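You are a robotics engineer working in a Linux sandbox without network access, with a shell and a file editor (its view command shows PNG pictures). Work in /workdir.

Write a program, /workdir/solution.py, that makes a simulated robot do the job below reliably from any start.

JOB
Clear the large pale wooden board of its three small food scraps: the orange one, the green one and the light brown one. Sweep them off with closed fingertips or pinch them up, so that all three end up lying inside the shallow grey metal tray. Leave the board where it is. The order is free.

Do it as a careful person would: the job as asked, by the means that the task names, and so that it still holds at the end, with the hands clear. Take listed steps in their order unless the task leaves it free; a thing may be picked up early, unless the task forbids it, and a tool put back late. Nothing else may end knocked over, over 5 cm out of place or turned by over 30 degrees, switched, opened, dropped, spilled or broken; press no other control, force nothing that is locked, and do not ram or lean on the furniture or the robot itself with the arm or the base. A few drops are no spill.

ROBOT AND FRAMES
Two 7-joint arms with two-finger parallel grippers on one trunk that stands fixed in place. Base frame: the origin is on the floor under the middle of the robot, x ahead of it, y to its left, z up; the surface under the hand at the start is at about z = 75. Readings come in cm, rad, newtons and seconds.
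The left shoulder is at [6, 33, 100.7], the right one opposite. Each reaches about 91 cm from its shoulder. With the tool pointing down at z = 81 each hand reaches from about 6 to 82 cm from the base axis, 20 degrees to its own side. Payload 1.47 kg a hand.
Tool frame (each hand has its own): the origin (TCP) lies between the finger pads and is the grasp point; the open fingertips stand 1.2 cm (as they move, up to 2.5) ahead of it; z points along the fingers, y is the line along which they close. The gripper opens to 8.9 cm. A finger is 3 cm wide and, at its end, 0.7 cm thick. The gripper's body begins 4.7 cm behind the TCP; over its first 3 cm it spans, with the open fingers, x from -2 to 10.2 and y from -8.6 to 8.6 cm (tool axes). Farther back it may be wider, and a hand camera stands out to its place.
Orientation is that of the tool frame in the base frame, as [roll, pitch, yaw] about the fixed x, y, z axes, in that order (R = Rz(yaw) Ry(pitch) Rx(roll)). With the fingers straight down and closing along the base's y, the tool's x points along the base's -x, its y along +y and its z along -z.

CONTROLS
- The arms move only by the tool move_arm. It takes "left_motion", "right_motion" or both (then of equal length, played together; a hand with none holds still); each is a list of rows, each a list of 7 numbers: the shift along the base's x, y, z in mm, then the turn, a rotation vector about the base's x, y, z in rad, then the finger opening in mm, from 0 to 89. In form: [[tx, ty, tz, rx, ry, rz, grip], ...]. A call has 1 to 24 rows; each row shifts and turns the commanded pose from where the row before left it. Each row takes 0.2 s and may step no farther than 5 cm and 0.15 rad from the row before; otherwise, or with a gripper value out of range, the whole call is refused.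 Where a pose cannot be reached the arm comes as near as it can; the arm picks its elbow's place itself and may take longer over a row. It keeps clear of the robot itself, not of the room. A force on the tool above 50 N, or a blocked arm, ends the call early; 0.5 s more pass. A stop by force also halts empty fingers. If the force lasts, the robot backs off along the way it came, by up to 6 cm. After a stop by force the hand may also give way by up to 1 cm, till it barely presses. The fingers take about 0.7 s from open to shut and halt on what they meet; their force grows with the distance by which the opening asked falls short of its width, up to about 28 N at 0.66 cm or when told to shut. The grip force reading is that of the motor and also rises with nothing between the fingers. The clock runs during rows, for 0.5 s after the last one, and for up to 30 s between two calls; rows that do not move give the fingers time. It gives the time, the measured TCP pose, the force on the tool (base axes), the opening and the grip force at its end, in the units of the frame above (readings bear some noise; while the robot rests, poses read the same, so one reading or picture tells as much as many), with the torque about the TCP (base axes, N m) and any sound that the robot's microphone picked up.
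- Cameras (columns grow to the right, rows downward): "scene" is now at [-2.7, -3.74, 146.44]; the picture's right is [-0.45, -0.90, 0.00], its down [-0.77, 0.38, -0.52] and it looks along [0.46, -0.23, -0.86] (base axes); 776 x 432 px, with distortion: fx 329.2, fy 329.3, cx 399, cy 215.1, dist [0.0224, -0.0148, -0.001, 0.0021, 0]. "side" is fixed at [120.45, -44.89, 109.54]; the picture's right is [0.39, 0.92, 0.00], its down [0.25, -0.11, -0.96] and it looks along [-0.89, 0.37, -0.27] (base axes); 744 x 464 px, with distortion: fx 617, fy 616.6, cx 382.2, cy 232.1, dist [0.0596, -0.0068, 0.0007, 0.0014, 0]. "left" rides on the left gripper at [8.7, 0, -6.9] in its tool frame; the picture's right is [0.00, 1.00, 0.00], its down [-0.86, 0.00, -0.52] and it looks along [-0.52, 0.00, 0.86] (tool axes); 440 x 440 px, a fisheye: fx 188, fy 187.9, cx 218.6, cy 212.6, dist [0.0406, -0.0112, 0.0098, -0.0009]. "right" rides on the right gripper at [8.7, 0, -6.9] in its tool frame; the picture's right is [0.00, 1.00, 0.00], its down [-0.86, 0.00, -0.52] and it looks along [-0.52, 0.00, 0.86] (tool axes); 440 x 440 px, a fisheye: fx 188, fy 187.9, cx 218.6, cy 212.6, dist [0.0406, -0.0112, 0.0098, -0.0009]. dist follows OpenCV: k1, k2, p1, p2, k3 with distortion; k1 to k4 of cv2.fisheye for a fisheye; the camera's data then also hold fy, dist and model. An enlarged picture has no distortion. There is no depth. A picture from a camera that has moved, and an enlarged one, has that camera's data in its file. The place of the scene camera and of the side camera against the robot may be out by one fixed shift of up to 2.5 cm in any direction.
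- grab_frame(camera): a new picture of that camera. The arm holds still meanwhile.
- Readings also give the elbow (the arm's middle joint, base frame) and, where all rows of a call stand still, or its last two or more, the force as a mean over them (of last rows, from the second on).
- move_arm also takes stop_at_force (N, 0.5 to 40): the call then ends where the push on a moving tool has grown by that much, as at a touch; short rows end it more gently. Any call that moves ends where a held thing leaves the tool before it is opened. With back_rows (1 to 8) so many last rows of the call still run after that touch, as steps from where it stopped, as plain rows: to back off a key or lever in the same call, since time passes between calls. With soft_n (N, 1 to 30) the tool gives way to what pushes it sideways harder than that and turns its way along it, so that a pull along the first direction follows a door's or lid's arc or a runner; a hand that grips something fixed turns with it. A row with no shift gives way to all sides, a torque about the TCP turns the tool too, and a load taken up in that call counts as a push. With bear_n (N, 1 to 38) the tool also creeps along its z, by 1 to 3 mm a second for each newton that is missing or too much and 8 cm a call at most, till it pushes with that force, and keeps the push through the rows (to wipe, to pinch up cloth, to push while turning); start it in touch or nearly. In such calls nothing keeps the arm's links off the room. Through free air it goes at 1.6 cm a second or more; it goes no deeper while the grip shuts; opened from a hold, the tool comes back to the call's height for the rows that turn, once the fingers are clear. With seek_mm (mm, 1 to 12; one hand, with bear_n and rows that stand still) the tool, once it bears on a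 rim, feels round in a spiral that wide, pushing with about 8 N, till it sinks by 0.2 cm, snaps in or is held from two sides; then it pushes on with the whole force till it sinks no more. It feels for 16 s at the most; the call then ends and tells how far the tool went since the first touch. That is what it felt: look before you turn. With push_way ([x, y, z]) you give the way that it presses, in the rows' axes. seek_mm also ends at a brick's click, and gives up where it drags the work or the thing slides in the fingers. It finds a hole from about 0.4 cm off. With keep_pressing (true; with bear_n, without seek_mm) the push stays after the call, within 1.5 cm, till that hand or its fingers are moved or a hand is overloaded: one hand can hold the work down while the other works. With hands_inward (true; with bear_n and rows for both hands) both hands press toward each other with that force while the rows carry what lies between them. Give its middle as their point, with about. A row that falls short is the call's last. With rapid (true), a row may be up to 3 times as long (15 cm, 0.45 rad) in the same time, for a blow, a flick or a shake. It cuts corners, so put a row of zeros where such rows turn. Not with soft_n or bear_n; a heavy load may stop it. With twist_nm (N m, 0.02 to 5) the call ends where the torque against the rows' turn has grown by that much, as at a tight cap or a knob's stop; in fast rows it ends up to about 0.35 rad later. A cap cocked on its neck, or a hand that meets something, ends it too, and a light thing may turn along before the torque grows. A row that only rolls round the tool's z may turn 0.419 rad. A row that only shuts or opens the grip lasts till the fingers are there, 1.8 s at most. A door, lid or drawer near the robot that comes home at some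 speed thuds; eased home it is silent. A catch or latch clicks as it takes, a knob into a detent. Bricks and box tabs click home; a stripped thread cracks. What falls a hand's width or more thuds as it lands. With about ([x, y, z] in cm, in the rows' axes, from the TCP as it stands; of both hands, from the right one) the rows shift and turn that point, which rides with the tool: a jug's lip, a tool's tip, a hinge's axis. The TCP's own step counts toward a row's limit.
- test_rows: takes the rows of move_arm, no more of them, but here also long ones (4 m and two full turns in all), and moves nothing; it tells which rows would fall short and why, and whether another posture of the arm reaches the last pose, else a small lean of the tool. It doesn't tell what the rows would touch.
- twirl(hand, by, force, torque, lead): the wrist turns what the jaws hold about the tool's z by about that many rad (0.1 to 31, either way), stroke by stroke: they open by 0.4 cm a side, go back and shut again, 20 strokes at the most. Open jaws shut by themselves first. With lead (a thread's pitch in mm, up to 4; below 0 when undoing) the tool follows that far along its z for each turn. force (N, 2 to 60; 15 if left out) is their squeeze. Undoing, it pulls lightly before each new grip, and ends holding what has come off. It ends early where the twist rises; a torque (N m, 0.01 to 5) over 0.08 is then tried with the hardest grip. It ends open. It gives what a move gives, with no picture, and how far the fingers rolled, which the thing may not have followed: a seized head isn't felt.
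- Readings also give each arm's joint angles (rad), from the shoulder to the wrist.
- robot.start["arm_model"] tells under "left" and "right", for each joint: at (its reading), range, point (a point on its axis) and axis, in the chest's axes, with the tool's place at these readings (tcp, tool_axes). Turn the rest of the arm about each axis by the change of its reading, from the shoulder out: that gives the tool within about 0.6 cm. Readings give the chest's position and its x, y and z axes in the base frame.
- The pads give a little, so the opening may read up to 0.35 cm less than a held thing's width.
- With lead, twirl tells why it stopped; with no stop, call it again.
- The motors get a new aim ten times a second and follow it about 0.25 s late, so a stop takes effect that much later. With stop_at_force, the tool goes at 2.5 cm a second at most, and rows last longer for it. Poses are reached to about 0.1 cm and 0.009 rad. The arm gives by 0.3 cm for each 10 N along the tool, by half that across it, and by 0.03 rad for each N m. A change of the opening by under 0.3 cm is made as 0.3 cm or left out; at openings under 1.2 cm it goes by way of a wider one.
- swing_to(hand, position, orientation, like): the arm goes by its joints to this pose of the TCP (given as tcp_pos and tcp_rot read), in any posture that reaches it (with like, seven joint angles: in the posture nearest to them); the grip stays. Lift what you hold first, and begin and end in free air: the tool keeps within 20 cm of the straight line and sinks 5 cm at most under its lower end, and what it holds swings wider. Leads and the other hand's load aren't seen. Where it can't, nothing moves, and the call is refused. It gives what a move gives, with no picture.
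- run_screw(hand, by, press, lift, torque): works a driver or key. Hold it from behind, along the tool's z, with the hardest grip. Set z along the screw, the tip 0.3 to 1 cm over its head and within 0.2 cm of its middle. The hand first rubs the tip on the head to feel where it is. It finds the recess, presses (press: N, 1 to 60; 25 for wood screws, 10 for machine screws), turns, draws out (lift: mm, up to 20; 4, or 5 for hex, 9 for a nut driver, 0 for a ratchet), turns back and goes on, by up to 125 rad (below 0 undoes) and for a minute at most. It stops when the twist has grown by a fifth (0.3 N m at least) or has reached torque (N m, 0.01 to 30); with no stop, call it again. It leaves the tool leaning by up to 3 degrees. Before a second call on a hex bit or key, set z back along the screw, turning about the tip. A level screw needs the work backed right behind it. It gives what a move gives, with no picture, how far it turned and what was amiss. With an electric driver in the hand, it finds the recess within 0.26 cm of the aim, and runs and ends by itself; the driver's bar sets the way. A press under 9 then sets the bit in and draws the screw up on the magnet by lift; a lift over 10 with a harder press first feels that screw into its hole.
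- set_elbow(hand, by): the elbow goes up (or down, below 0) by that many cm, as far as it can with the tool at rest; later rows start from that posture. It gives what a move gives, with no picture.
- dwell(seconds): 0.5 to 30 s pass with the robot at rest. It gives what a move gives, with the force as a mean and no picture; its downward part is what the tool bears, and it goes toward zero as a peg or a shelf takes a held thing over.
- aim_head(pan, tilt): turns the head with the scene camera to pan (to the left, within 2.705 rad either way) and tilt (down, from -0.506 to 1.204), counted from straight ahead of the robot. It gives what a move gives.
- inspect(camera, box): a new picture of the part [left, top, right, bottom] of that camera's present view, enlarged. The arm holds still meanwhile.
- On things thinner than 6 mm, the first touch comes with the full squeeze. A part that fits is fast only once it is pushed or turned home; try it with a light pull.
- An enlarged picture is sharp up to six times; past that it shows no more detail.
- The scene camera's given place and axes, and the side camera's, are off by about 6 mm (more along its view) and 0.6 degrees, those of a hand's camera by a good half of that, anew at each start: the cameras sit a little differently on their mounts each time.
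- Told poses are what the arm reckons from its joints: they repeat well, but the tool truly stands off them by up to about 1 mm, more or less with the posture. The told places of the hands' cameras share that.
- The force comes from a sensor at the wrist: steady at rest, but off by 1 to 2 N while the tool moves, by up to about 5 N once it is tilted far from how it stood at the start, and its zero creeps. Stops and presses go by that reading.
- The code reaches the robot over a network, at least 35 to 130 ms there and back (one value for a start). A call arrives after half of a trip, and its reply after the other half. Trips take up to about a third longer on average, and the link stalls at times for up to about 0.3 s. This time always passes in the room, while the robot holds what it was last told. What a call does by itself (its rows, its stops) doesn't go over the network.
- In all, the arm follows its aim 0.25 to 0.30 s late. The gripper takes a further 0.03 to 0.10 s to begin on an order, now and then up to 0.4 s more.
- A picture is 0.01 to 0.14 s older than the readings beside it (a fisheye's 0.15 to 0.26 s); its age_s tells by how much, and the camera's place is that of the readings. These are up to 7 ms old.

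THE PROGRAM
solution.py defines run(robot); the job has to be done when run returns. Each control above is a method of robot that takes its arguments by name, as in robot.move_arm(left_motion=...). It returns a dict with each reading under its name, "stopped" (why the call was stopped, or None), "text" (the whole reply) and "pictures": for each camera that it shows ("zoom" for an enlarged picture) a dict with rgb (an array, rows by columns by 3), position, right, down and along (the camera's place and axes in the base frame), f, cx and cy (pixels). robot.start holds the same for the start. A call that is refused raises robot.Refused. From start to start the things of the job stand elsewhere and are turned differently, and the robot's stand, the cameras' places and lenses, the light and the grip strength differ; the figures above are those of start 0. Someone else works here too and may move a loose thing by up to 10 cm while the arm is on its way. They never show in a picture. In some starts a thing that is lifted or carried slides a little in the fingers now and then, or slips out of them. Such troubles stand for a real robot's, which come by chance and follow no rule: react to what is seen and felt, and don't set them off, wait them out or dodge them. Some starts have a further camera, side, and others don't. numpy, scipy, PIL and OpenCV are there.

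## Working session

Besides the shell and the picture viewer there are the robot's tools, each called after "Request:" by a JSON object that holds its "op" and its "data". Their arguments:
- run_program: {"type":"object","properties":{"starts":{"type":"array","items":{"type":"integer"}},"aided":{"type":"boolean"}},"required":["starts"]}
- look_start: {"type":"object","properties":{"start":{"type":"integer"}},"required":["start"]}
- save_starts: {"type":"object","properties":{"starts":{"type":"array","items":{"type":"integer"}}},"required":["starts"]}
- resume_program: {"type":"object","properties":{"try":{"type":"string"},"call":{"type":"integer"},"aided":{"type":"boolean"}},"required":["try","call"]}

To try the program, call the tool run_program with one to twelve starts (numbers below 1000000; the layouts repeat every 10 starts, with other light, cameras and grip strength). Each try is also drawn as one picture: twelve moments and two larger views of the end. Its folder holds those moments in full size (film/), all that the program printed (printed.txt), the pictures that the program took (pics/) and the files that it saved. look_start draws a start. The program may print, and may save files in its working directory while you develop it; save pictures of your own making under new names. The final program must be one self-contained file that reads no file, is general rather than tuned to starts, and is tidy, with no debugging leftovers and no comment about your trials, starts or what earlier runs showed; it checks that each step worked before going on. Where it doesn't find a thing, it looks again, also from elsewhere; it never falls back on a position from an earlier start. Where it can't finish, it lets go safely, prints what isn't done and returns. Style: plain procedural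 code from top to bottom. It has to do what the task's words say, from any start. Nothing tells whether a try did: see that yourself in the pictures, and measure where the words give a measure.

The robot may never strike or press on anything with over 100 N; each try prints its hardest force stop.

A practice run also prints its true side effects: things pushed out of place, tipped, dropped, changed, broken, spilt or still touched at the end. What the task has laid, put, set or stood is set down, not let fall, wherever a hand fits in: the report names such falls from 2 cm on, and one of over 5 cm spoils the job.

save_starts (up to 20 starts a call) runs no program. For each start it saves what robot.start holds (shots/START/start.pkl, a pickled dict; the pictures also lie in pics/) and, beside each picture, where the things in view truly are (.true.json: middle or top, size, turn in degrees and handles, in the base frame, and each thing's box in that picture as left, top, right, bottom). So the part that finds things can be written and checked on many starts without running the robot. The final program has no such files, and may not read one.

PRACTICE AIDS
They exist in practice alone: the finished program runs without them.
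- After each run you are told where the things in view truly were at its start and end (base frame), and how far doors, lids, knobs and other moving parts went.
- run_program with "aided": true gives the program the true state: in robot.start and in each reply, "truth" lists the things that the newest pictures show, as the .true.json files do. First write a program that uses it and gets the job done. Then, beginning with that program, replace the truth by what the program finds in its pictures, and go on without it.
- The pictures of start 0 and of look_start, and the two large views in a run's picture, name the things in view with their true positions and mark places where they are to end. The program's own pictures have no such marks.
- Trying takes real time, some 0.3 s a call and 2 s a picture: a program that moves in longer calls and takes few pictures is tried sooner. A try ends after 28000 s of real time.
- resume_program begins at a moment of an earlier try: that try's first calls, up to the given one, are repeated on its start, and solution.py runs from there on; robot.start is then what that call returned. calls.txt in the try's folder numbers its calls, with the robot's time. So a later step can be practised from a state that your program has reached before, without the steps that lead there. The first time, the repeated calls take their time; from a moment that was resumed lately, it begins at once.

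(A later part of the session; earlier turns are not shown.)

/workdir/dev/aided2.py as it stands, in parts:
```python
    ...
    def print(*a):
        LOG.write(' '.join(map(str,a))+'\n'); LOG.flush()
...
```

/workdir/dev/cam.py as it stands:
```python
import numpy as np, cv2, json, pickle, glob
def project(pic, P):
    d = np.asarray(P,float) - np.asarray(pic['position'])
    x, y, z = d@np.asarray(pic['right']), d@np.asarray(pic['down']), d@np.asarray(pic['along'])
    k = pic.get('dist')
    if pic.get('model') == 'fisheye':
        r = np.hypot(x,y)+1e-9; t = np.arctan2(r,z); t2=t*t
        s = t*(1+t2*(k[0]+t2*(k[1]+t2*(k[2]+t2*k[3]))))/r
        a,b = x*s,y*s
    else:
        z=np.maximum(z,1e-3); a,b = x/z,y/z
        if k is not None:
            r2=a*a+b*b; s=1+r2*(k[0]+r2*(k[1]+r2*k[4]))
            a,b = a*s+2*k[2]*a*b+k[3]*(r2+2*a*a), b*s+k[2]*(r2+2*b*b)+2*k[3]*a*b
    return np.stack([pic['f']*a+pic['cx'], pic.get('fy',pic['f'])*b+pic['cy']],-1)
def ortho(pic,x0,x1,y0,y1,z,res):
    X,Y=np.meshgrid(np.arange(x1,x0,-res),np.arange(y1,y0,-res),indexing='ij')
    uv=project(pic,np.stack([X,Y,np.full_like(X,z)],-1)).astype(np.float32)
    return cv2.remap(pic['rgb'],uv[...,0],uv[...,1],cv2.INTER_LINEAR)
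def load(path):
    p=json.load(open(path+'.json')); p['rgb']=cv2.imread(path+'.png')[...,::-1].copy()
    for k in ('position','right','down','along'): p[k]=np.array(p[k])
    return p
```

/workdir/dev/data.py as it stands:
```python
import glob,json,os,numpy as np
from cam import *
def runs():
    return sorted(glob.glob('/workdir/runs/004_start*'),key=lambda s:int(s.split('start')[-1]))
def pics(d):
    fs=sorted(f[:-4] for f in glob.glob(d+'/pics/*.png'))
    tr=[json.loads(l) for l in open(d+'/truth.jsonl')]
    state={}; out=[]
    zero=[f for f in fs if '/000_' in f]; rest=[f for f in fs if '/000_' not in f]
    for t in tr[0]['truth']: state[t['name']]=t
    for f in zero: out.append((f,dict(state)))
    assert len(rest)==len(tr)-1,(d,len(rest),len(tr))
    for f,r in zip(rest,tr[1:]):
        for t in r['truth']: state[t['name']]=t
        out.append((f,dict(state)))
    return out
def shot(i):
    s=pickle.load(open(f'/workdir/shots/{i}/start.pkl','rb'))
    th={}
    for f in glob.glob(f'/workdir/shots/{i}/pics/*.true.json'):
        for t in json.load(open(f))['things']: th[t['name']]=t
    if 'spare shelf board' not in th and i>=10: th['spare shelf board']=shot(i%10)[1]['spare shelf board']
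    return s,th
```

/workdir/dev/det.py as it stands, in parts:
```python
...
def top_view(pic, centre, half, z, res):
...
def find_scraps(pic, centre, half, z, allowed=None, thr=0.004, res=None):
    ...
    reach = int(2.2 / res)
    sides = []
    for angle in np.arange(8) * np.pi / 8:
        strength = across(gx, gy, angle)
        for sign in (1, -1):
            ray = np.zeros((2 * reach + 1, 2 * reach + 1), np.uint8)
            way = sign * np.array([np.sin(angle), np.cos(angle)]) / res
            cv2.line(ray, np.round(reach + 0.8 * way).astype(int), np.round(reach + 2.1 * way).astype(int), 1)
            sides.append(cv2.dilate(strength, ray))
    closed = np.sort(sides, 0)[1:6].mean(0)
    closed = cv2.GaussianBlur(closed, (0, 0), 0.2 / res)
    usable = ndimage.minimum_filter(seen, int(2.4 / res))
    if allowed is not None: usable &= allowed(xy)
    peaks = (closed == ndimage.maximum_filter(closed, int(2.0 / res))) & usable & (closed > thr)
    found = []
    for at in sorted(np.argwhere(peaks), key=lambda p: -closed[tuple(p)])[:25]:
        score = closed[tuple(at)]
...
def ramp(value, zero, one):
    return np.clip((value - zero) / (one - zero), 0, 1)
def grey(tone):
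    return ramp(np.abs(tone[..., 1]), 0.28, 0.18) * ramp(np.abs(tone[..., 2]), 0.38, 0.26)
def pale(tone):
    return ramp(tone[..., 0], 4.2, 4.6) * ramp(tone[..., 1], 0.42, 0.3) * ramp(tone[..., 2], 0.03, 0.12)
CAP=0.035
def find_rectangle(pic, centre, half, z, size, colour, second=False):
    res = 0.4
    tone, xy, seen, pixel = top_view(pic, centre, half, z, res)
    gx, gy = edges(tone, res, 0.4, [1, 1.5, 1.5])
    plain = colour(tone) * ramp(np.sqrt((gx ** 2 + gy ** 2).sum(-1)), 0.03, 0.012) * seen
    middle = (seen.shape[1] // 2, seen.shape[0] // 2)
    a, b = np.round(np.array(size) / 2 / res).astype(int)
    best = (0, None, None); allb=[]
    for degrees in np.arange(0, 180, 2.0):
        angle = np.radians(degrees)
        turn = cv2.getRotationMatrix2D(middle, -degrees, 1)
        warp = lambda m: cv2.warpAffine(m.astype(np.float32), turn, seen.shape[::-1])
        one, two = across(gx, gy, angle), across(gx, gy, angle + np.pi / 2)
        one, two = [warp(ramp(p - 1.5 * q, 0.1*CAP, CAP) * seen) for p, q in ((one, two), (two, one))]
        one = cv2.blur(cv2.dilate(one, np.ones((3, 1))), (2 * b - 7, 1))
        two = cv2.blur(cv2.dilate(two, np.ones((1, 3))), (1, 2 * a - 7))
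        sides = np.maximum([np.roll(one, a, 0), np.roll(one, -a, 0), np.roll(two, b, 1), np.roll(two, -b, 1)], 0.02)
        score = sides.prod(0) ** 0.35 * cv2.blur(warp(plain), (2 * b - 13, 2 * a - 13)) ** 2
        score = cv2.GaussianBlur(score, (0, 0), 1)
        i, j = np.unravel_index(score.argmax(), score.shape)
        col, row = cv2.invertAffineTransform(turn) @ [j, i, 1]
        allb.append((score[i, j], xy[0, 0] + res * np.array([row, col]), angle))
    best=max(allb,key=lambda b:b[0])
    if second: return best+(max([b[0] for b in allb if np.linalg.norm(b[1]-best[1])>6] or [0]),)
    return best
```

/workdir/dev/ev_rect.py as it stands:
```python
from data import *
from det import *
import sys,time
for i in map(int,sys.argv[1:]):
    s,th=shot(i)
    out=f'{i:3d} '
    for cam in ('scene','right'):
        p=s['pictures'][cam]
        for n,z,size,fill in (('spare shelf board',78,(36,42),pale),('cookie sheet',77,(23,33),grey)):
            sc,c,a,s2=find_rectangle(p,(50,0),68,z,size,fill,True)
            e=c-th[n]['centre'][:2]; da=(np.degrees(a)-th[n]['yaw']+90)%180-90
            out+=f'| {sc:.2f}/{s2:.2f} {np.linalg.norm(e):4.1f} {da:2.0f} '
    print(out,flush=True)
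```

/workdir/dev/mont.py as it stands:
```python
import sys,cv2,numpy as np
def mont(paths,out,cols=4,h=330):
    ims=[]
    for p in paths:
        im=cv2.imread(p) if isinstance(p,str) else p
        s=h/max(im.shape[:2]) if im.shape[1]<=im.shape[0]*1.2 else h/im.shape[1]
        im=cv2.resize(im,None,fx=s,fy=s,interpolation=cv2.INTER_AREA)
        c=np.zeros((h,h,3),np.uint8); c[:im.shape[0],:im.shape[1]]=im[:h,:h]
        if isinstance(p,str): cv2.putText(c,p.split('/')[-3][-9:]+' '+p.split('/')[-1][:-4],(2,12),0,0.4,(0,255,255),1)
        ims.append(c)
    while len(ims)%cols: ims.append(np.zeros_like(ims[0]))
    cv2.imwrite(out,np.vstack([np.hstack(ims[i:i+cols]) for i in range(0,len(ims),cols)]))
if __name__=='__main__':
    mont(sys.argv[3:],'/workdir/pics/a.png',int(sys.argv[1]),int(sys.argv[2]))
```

```bash
cd /workdir/dev; python3 - <<'E'
s=open('det.py').read()
s=s.replace("def grey(tone):\n    return ramp(np.abs(tone[..., 1]), 0.28, 0.18) * ramp(np.abs(tone[..., 2]), 0.38, 0.26)","def grey(tone, rough):\n    return ramp(np.abs(tone[..., 1]), 0.28, 0.18) * ramp(np.abs(tone[..., 2]), 0.38, 0.26) * ramp(rough, 0.035, 0.015)")
s=s.replace("def pale(tone):\n    return ramp(tone[..., 0], 4.2, 4.6) * ramp(tone[..., 1], 0.42, 0.3) * ramp(tone[..., 2], 0.03, 0.12)","def pale(tone, rough):\n    return ramp(tone[..., 0], 4.3, 4.8) * ramp(tone[..., 1], 0.45, 0.32) * ramp(tone[..., 2], 0.05, 0.16) * ramp(rough, 0.09, 0.05)")
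s=s.replace("plain = colour(tone) * ramp(np.sqrt((gx ** 2 + gy ** 2).sum(-1)), 0.03, 0.012) * seen","plain = colour(tone, np.sqrt((gx ** 2 + gy ** 2).sum(-1))) * seen")
open('det.py','w').write(s)
E
python3 ev_rect.py $(seq 0 29) > /tmp/a & python3 ev_rect.py $(seq 30 59) > /tmp/b; wait; cat > st_rect.py <<'E'
import sys,numpy as np
L=[l for l in sys.stdin]
A=np.array([[[float(v) for v in c.replace('/',' ').split()] for c in l.split('|')[1:]] for l in L])
for k,n in enumerate(['scene board','scene tray','right board','right tray']):
    a=A[:,k]; ok=a[:,2]<5
    print(n,'ok',ok.sum(),'score min/med',a[ok,0].min(),np.median(a[ok,0]),'second max',a[ok,1].max(),'err max',a[ok,2].max(),'bad',[(L[i][:3],a[i,0]) for i in np.nonzero(~ok)[0]])
E
cat /tmp/a /tmp/b | python3 st_rect.py
cat > ev_scrap.py <<'E'
from data import *
import det,sys,time
from det import *
from mont import mont
np.set_printoptions(precision=2,suppress=True,linewidth=170)
ims=[]; S={}
def draw(p,c,h,z,F):
    res=0.05
    tone,xy,seen,_=top_view(p,c,h,z+0.8,res)
    im=ortho(p,c[0]-h,c[0]+h,c[1]-h,c[1]+h,z+0.8,res)[...,::-1].copy()
    for f in F:
        cv2.polylines(im,[np.round((np.array(c[:2])+h-f['points'])/res)[:,::-1].astype(np.int32)],True,(255,0,0),1)
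    return im
for d in runs():
    if d.endswith('t3') or d.endswith('t13'): continue
    P=pics(d)
    z=[(f,t) for f,t in P if 'zoom' in f]
    for (f,t),n in zip(z[1:4],('potato scrap','orange peel scrap','lime scrap')):
        c=np.array(t[n]['centre']); p=load(f)
        t0=time.time(); F=find_scraps(p,c,5,78); dt=time.time()-t0
        ims.append(draw(p,c,4,78,F))
        for g in F:
            e=g['xy']-c[:2]
            S.setdefault(n if np.linalg.norm(e)<1.5 else 'false',[]).append([*e,np.degrees(g['yaw']),g['width'],g['length'],g['score']*1e3,g['low']*1e3,g['noise']*1e3,*(g['inside']-g['around']),*g['inside'][1:]])
for k,v in S.items():
    v=np.array(v); print(k,len(v)); print('  ',v.min(0)); print('  ',v.max(0))
print(dt)
mont(ims[0::3]+ims[1::3]+ims[2::3],'/workdir/pics/a.png',8,160)
E
python3 ev_scrap.py
```

```text
scene board ok 60 score min/med 0.63 0.845 second max 0.4 err max 4.2 bad []
scene tray ok 60 score min/med 0.67 0.77 second max 0.55 err max 4.3 bad []
right board ok 60 score min/med 0.31 0.65 second max 0.4 err max 1.9 bad []
right tray ok 59 score min/med 0.59 0.82 second max 0.24 err max 1.3 bad [(' 45', np.float64(0.27))]
potato scrap 8
   [-0.43  0.1  95.    1.87  3.23 51.02 42.81  -inf -0.19  0.05  0.1   0.23  0.47]
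   [  0.33   0.8  115.     2.24   3.78  63.5   57.86   -inf  -0.13   0.06   0.13   0.37   0.63]
false 49
   [-2.94 -3.45  0.    2.34  2.99  5.07  2.61  -inf -0.26 -0.07 -0.06  0.05  0.24]
   [  3.63   3.7  175.     4.39   4.9   12.58   7.49   -inf   0.3    0.03   0.07   0.32   0.54]
orange peel scrap 8
   [ -0.15  -0.16  70.     2.08   3.09 277.93 257.66   -inf  -0.21   0.33   0.69   0.55   1.1 ]
   [  0.54   0.31  75.     2.32   3.37 327.06 310.75   -inf  -0.12   0.34   0.79   0.69   1.34]
lime scrap 8
   [ -0.29  -0.05  85.     2.15   3.42 217.18 199.24   -inf  -0.43  -0.57   0.22  -0.38   0.61]
   [  0.47   0.57  95.     2.4    3.82 228.65 215.54   -inf  -0.38  -0.56   0.26  -0.25   0.77]
0.021341562271118164
numpy/_core/_methods.py:134: RuntimeWarning: overflow encountered in reduce
  ret = umr_sum(arr, axis, dtype, out, keepdims, where=where)
```

View /workdir/pics/a.png

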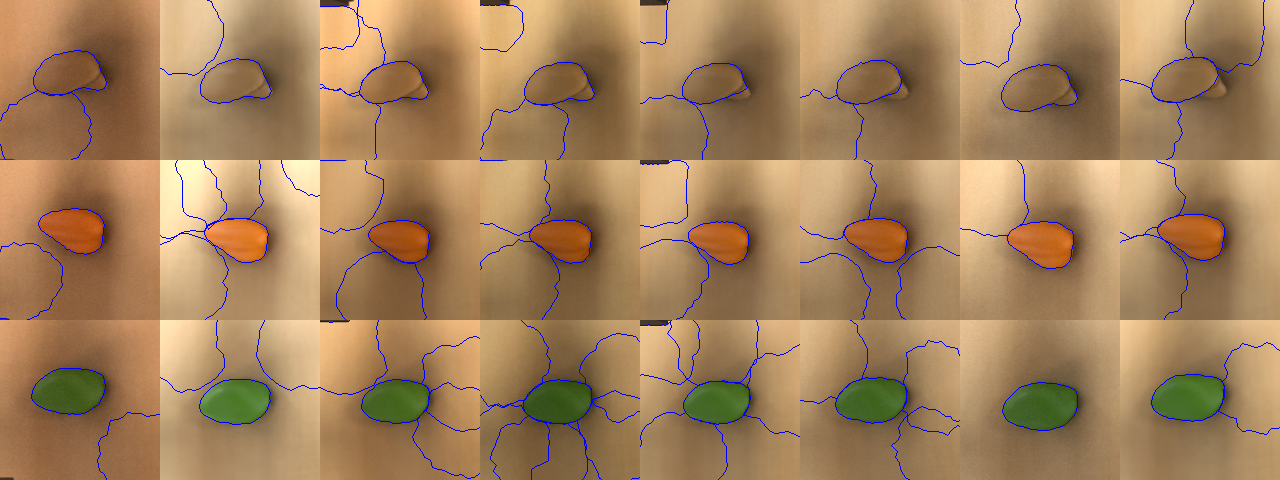

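```bash
cd /workdir/dev; sed -i 's/sides.append(cv2.dilate(strength, ray))/sides.append(cv2.dilate(strength, ray, borderType=cv2.BORDER_REPLICATE))/' det.py; cat > ev2.py <<'E'
from data import *
import det,sys,time
from det import *
np.set_printoptions(precision=2,suppress=True,linewidth=170)
S={}
names=('potato scrap','orange peel scrap','lime scrap')
def inrect(xy,t,size,m):
    a=np.radians(t['yaw']); d=xy-np.array(t['centre'][:2])
    return (abs(d@[np.cos(a),np.sin(a)])<size[0]/2+m)&(abs(d@[-np.sin(a),np.cos(a)])<size[1]/2+m)
def add(tag,F,t,tol):
    got=set()
    for g in F:
        n=min(names,key=lambda n:np.linalg.norm(g['xy']-t[n]['centre'][:2]))
        if np.linalg.norm(g['xy']-t[n]['centre'][:2])>tol or n in got: n='false'
        got.add(n)
        S.setdefault((tag,n),[]).append([g['width'],g['length'],g['score']*1e3,g['low']*1e3,g['noise']*1e3,*g['inside'],g['diff']])
for d in runs():
    if d.endswith('t3') or d.endswith('t13'): continue
    P=pics(d)
    z=[(f,t) for f,t in P if 'zoom' in f]; r=[(f,t) for f,t in P if 'right' in f]; l=[(f,t) for f,t in P if 'left' in f]; sc=[(f,t) for f,t in P if 'scene' in f]
    f,t=z[0]; b=t['spare shelf board']
    add('scenezoom',find_scraps(load(f),b['centre'],(21,24),78,lambda xy:inrect(xy,b,(36,42),2),thr=0.01),t,4)
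    f,t=l[1]
    add('leftwide',find_scraps(load(f),b['centre'],(21,24),78,lambda xy:inrect(xy,b,(36,42),0),thr=0.01),t,2)
    f,t=r[-1]; tr=t['cookie sheet']
    add('righttray',find_scraps(load(f),tr['centre'],20,75.4,lambda xy:inrect(xy,tr,(23,33),0),thr=0.01),t,2)
    out=d[-8:]
    for f,t in r[1:5]+sc[1:5]:
        s,c,a=find_rectangle(load(f),tr['centre'],32,77,(23,33),grey)
        out+=f' | {s:.2f} {np.linalg.norm(c-tr["centre"][:2]):.1f}'
    print(out)
for k,v in sorted(S.items()):
    v=np.array(v); print(k,len(v)); print('  ',v.min(0)); print('  ',v.max(0))
E
python3 ev2.py
```

```text
4_start4 | 0.69 0.0 | 0.35 0.6 | 0.26 0.9 | 0.25 33.6 | 0.78 2.9 | 0.19 40.2 | 0.25 40.8 | 0.19 31.1
4_start5 | 0.69 0.8 | 0.33 1.6 | 0.28 1.2 | 0.31 0.4 | 0.76 2.8 | 0.14 24.5 | 0.14 8.2 | 0.20 17.8
4_start6 | 0.66 1.1 | 0.25 0.9 | 0.18 1.4 | 0.24 31.2 | 0.72 1.4 | 0.15 17.6 | 0.23 26.0 | 0.23 20.6
4_start7 | 0.60 0.6 | 0.24 0.6 | 0.19 32.4 | 0.22 32.6 | 0.76 2.2 | 0.24 37.3 | 0.35 2.0 | 0.27 30.9
4_start8 | 0.79 0.4 | 0.35 0.4 | 0.18 0.4 | 0.34 31.0 | 0.78 1.1 | 0.45 34.7 | 0.52 36.7 | 0.32 25.2
4_start9 | 0.69 1.1 | 0.27 1.1 | 0.16 1.1 | 0.16 30.2 | 0.80 3.3 | 0.21 20.8 | 0.20 23.6 | 0.19 32.6
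_start11 | 0.74 0.8 | 0.35 1.1 | 0.30 0.9 | 0.17 33.6 | 0.71 4.0 | 0.36 31.4 | 0.31 4.1 | 0.23 23.7
_start15 | 0.63 0.8 | 0.27 1.2 | 0.24 1.2 | 0.28 0.4 | 0.76 2.0 | 0.65 33.6 | 0.47 34.8 | 0.33 23.8
('leftwide', 'false') 157
   [ 1.1   1.55 10.2   3.43  4.25  3.86  0.03  0.02  0.01]
   [ 4.6   4.9  38.81 36.18 11.72  5.47  0.55  0.82  0.23]
('leftwide', 'lime scrap') 8
   [  2.1    2.9  112.49 111.62   4.25   4.76  -0.36   0.54   0.52]
   [  2.2    3.2  151.84 148.5   11.72   5.04  -0.2    0.7    0.56]
('leftwide', 'orange peel scrap') 8
   [  1.98   2.85 151.54 143.46   4.25   4.72   0.53   1.14   0.79]
   [  2.2    3.1  196.62 189.93  11.72   4.91   0.64   1.3    0.85]
('leftwide', 'potato scrap') 8
   [ 2.17  3.25 29.06 22.15  4.25  4.76  0.21  0.47  0.09]
   [ 2.53  3.49 39.88 39.16 11.72  5.14  0.35  0.62  0.13]
('righttray', 'false') 93
   [ 1.35  2.   10.79  6.64  8.2   4.15  0.    0.03  0.01]
   [ 4.6   4.9  90.03 57.29 14.9   5.44  0.21  0.25  0.13]
('righttray', 'lime scrap') 8
   [  2.     2.85 140.37 137.22   8.2    4.82  -0.36   0.52   0.58]
   [  2.1    3.15 199.54 187.93  14.9    4.99  -0.25   0.71   0.63]
('righttray', 'orange peel scrap') 8
   [  1.85   2.6  154.07 125.33   8.2    4.95   0.33   0.77   0.69]
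   [  2.03   2.84 210.48 189.87  14.9    5.13   0.48   0.98   0.89]
('righttray', 'potato scrap') 8
   [ 1.97  2.99 69.42 66.02  8.2   5.12  0.15  0.38  0.34]
   [  2.12   3.24 104.19 101.93  14.9    5.31   0.25   0.54   0.38]
('scenezoom', 'false') 157
   [ 1.1   1.4  12.12  3.2   3.91  4.24  0.1   0.15  0.02]
   [  4.53   4.9  349.67 273.07   8.24   5.29   0.52   0.99   0.79]
('scenezoom', 'lime scrap') 8
   [  2.28   3.15 133.4  130.55   3.91   4.77  -0.39   0.53   0.53]
   [  2.33   3.34 164.62 158.     8.24   4.9   -0.26   0.73   0.56]
('scenezoom', 'orange peel scrap') 8
   [  2.32   3.12 165.05 135.38   3.91   4.68   0.49   1.16   0.84]
   [  2.46   3.23 234.78 233.83   8.24   4.87   0.61   1.39   0.94]
('scenezoom', 'potato scrap') 8
   [ 1.83  3.1  55.64 39.07  3.91  4.79  0.18  0.46  0.12]
   [ 2.84  3.54 78.81 75.65  8.24  5.16  0.3   0.66  0.14]
```

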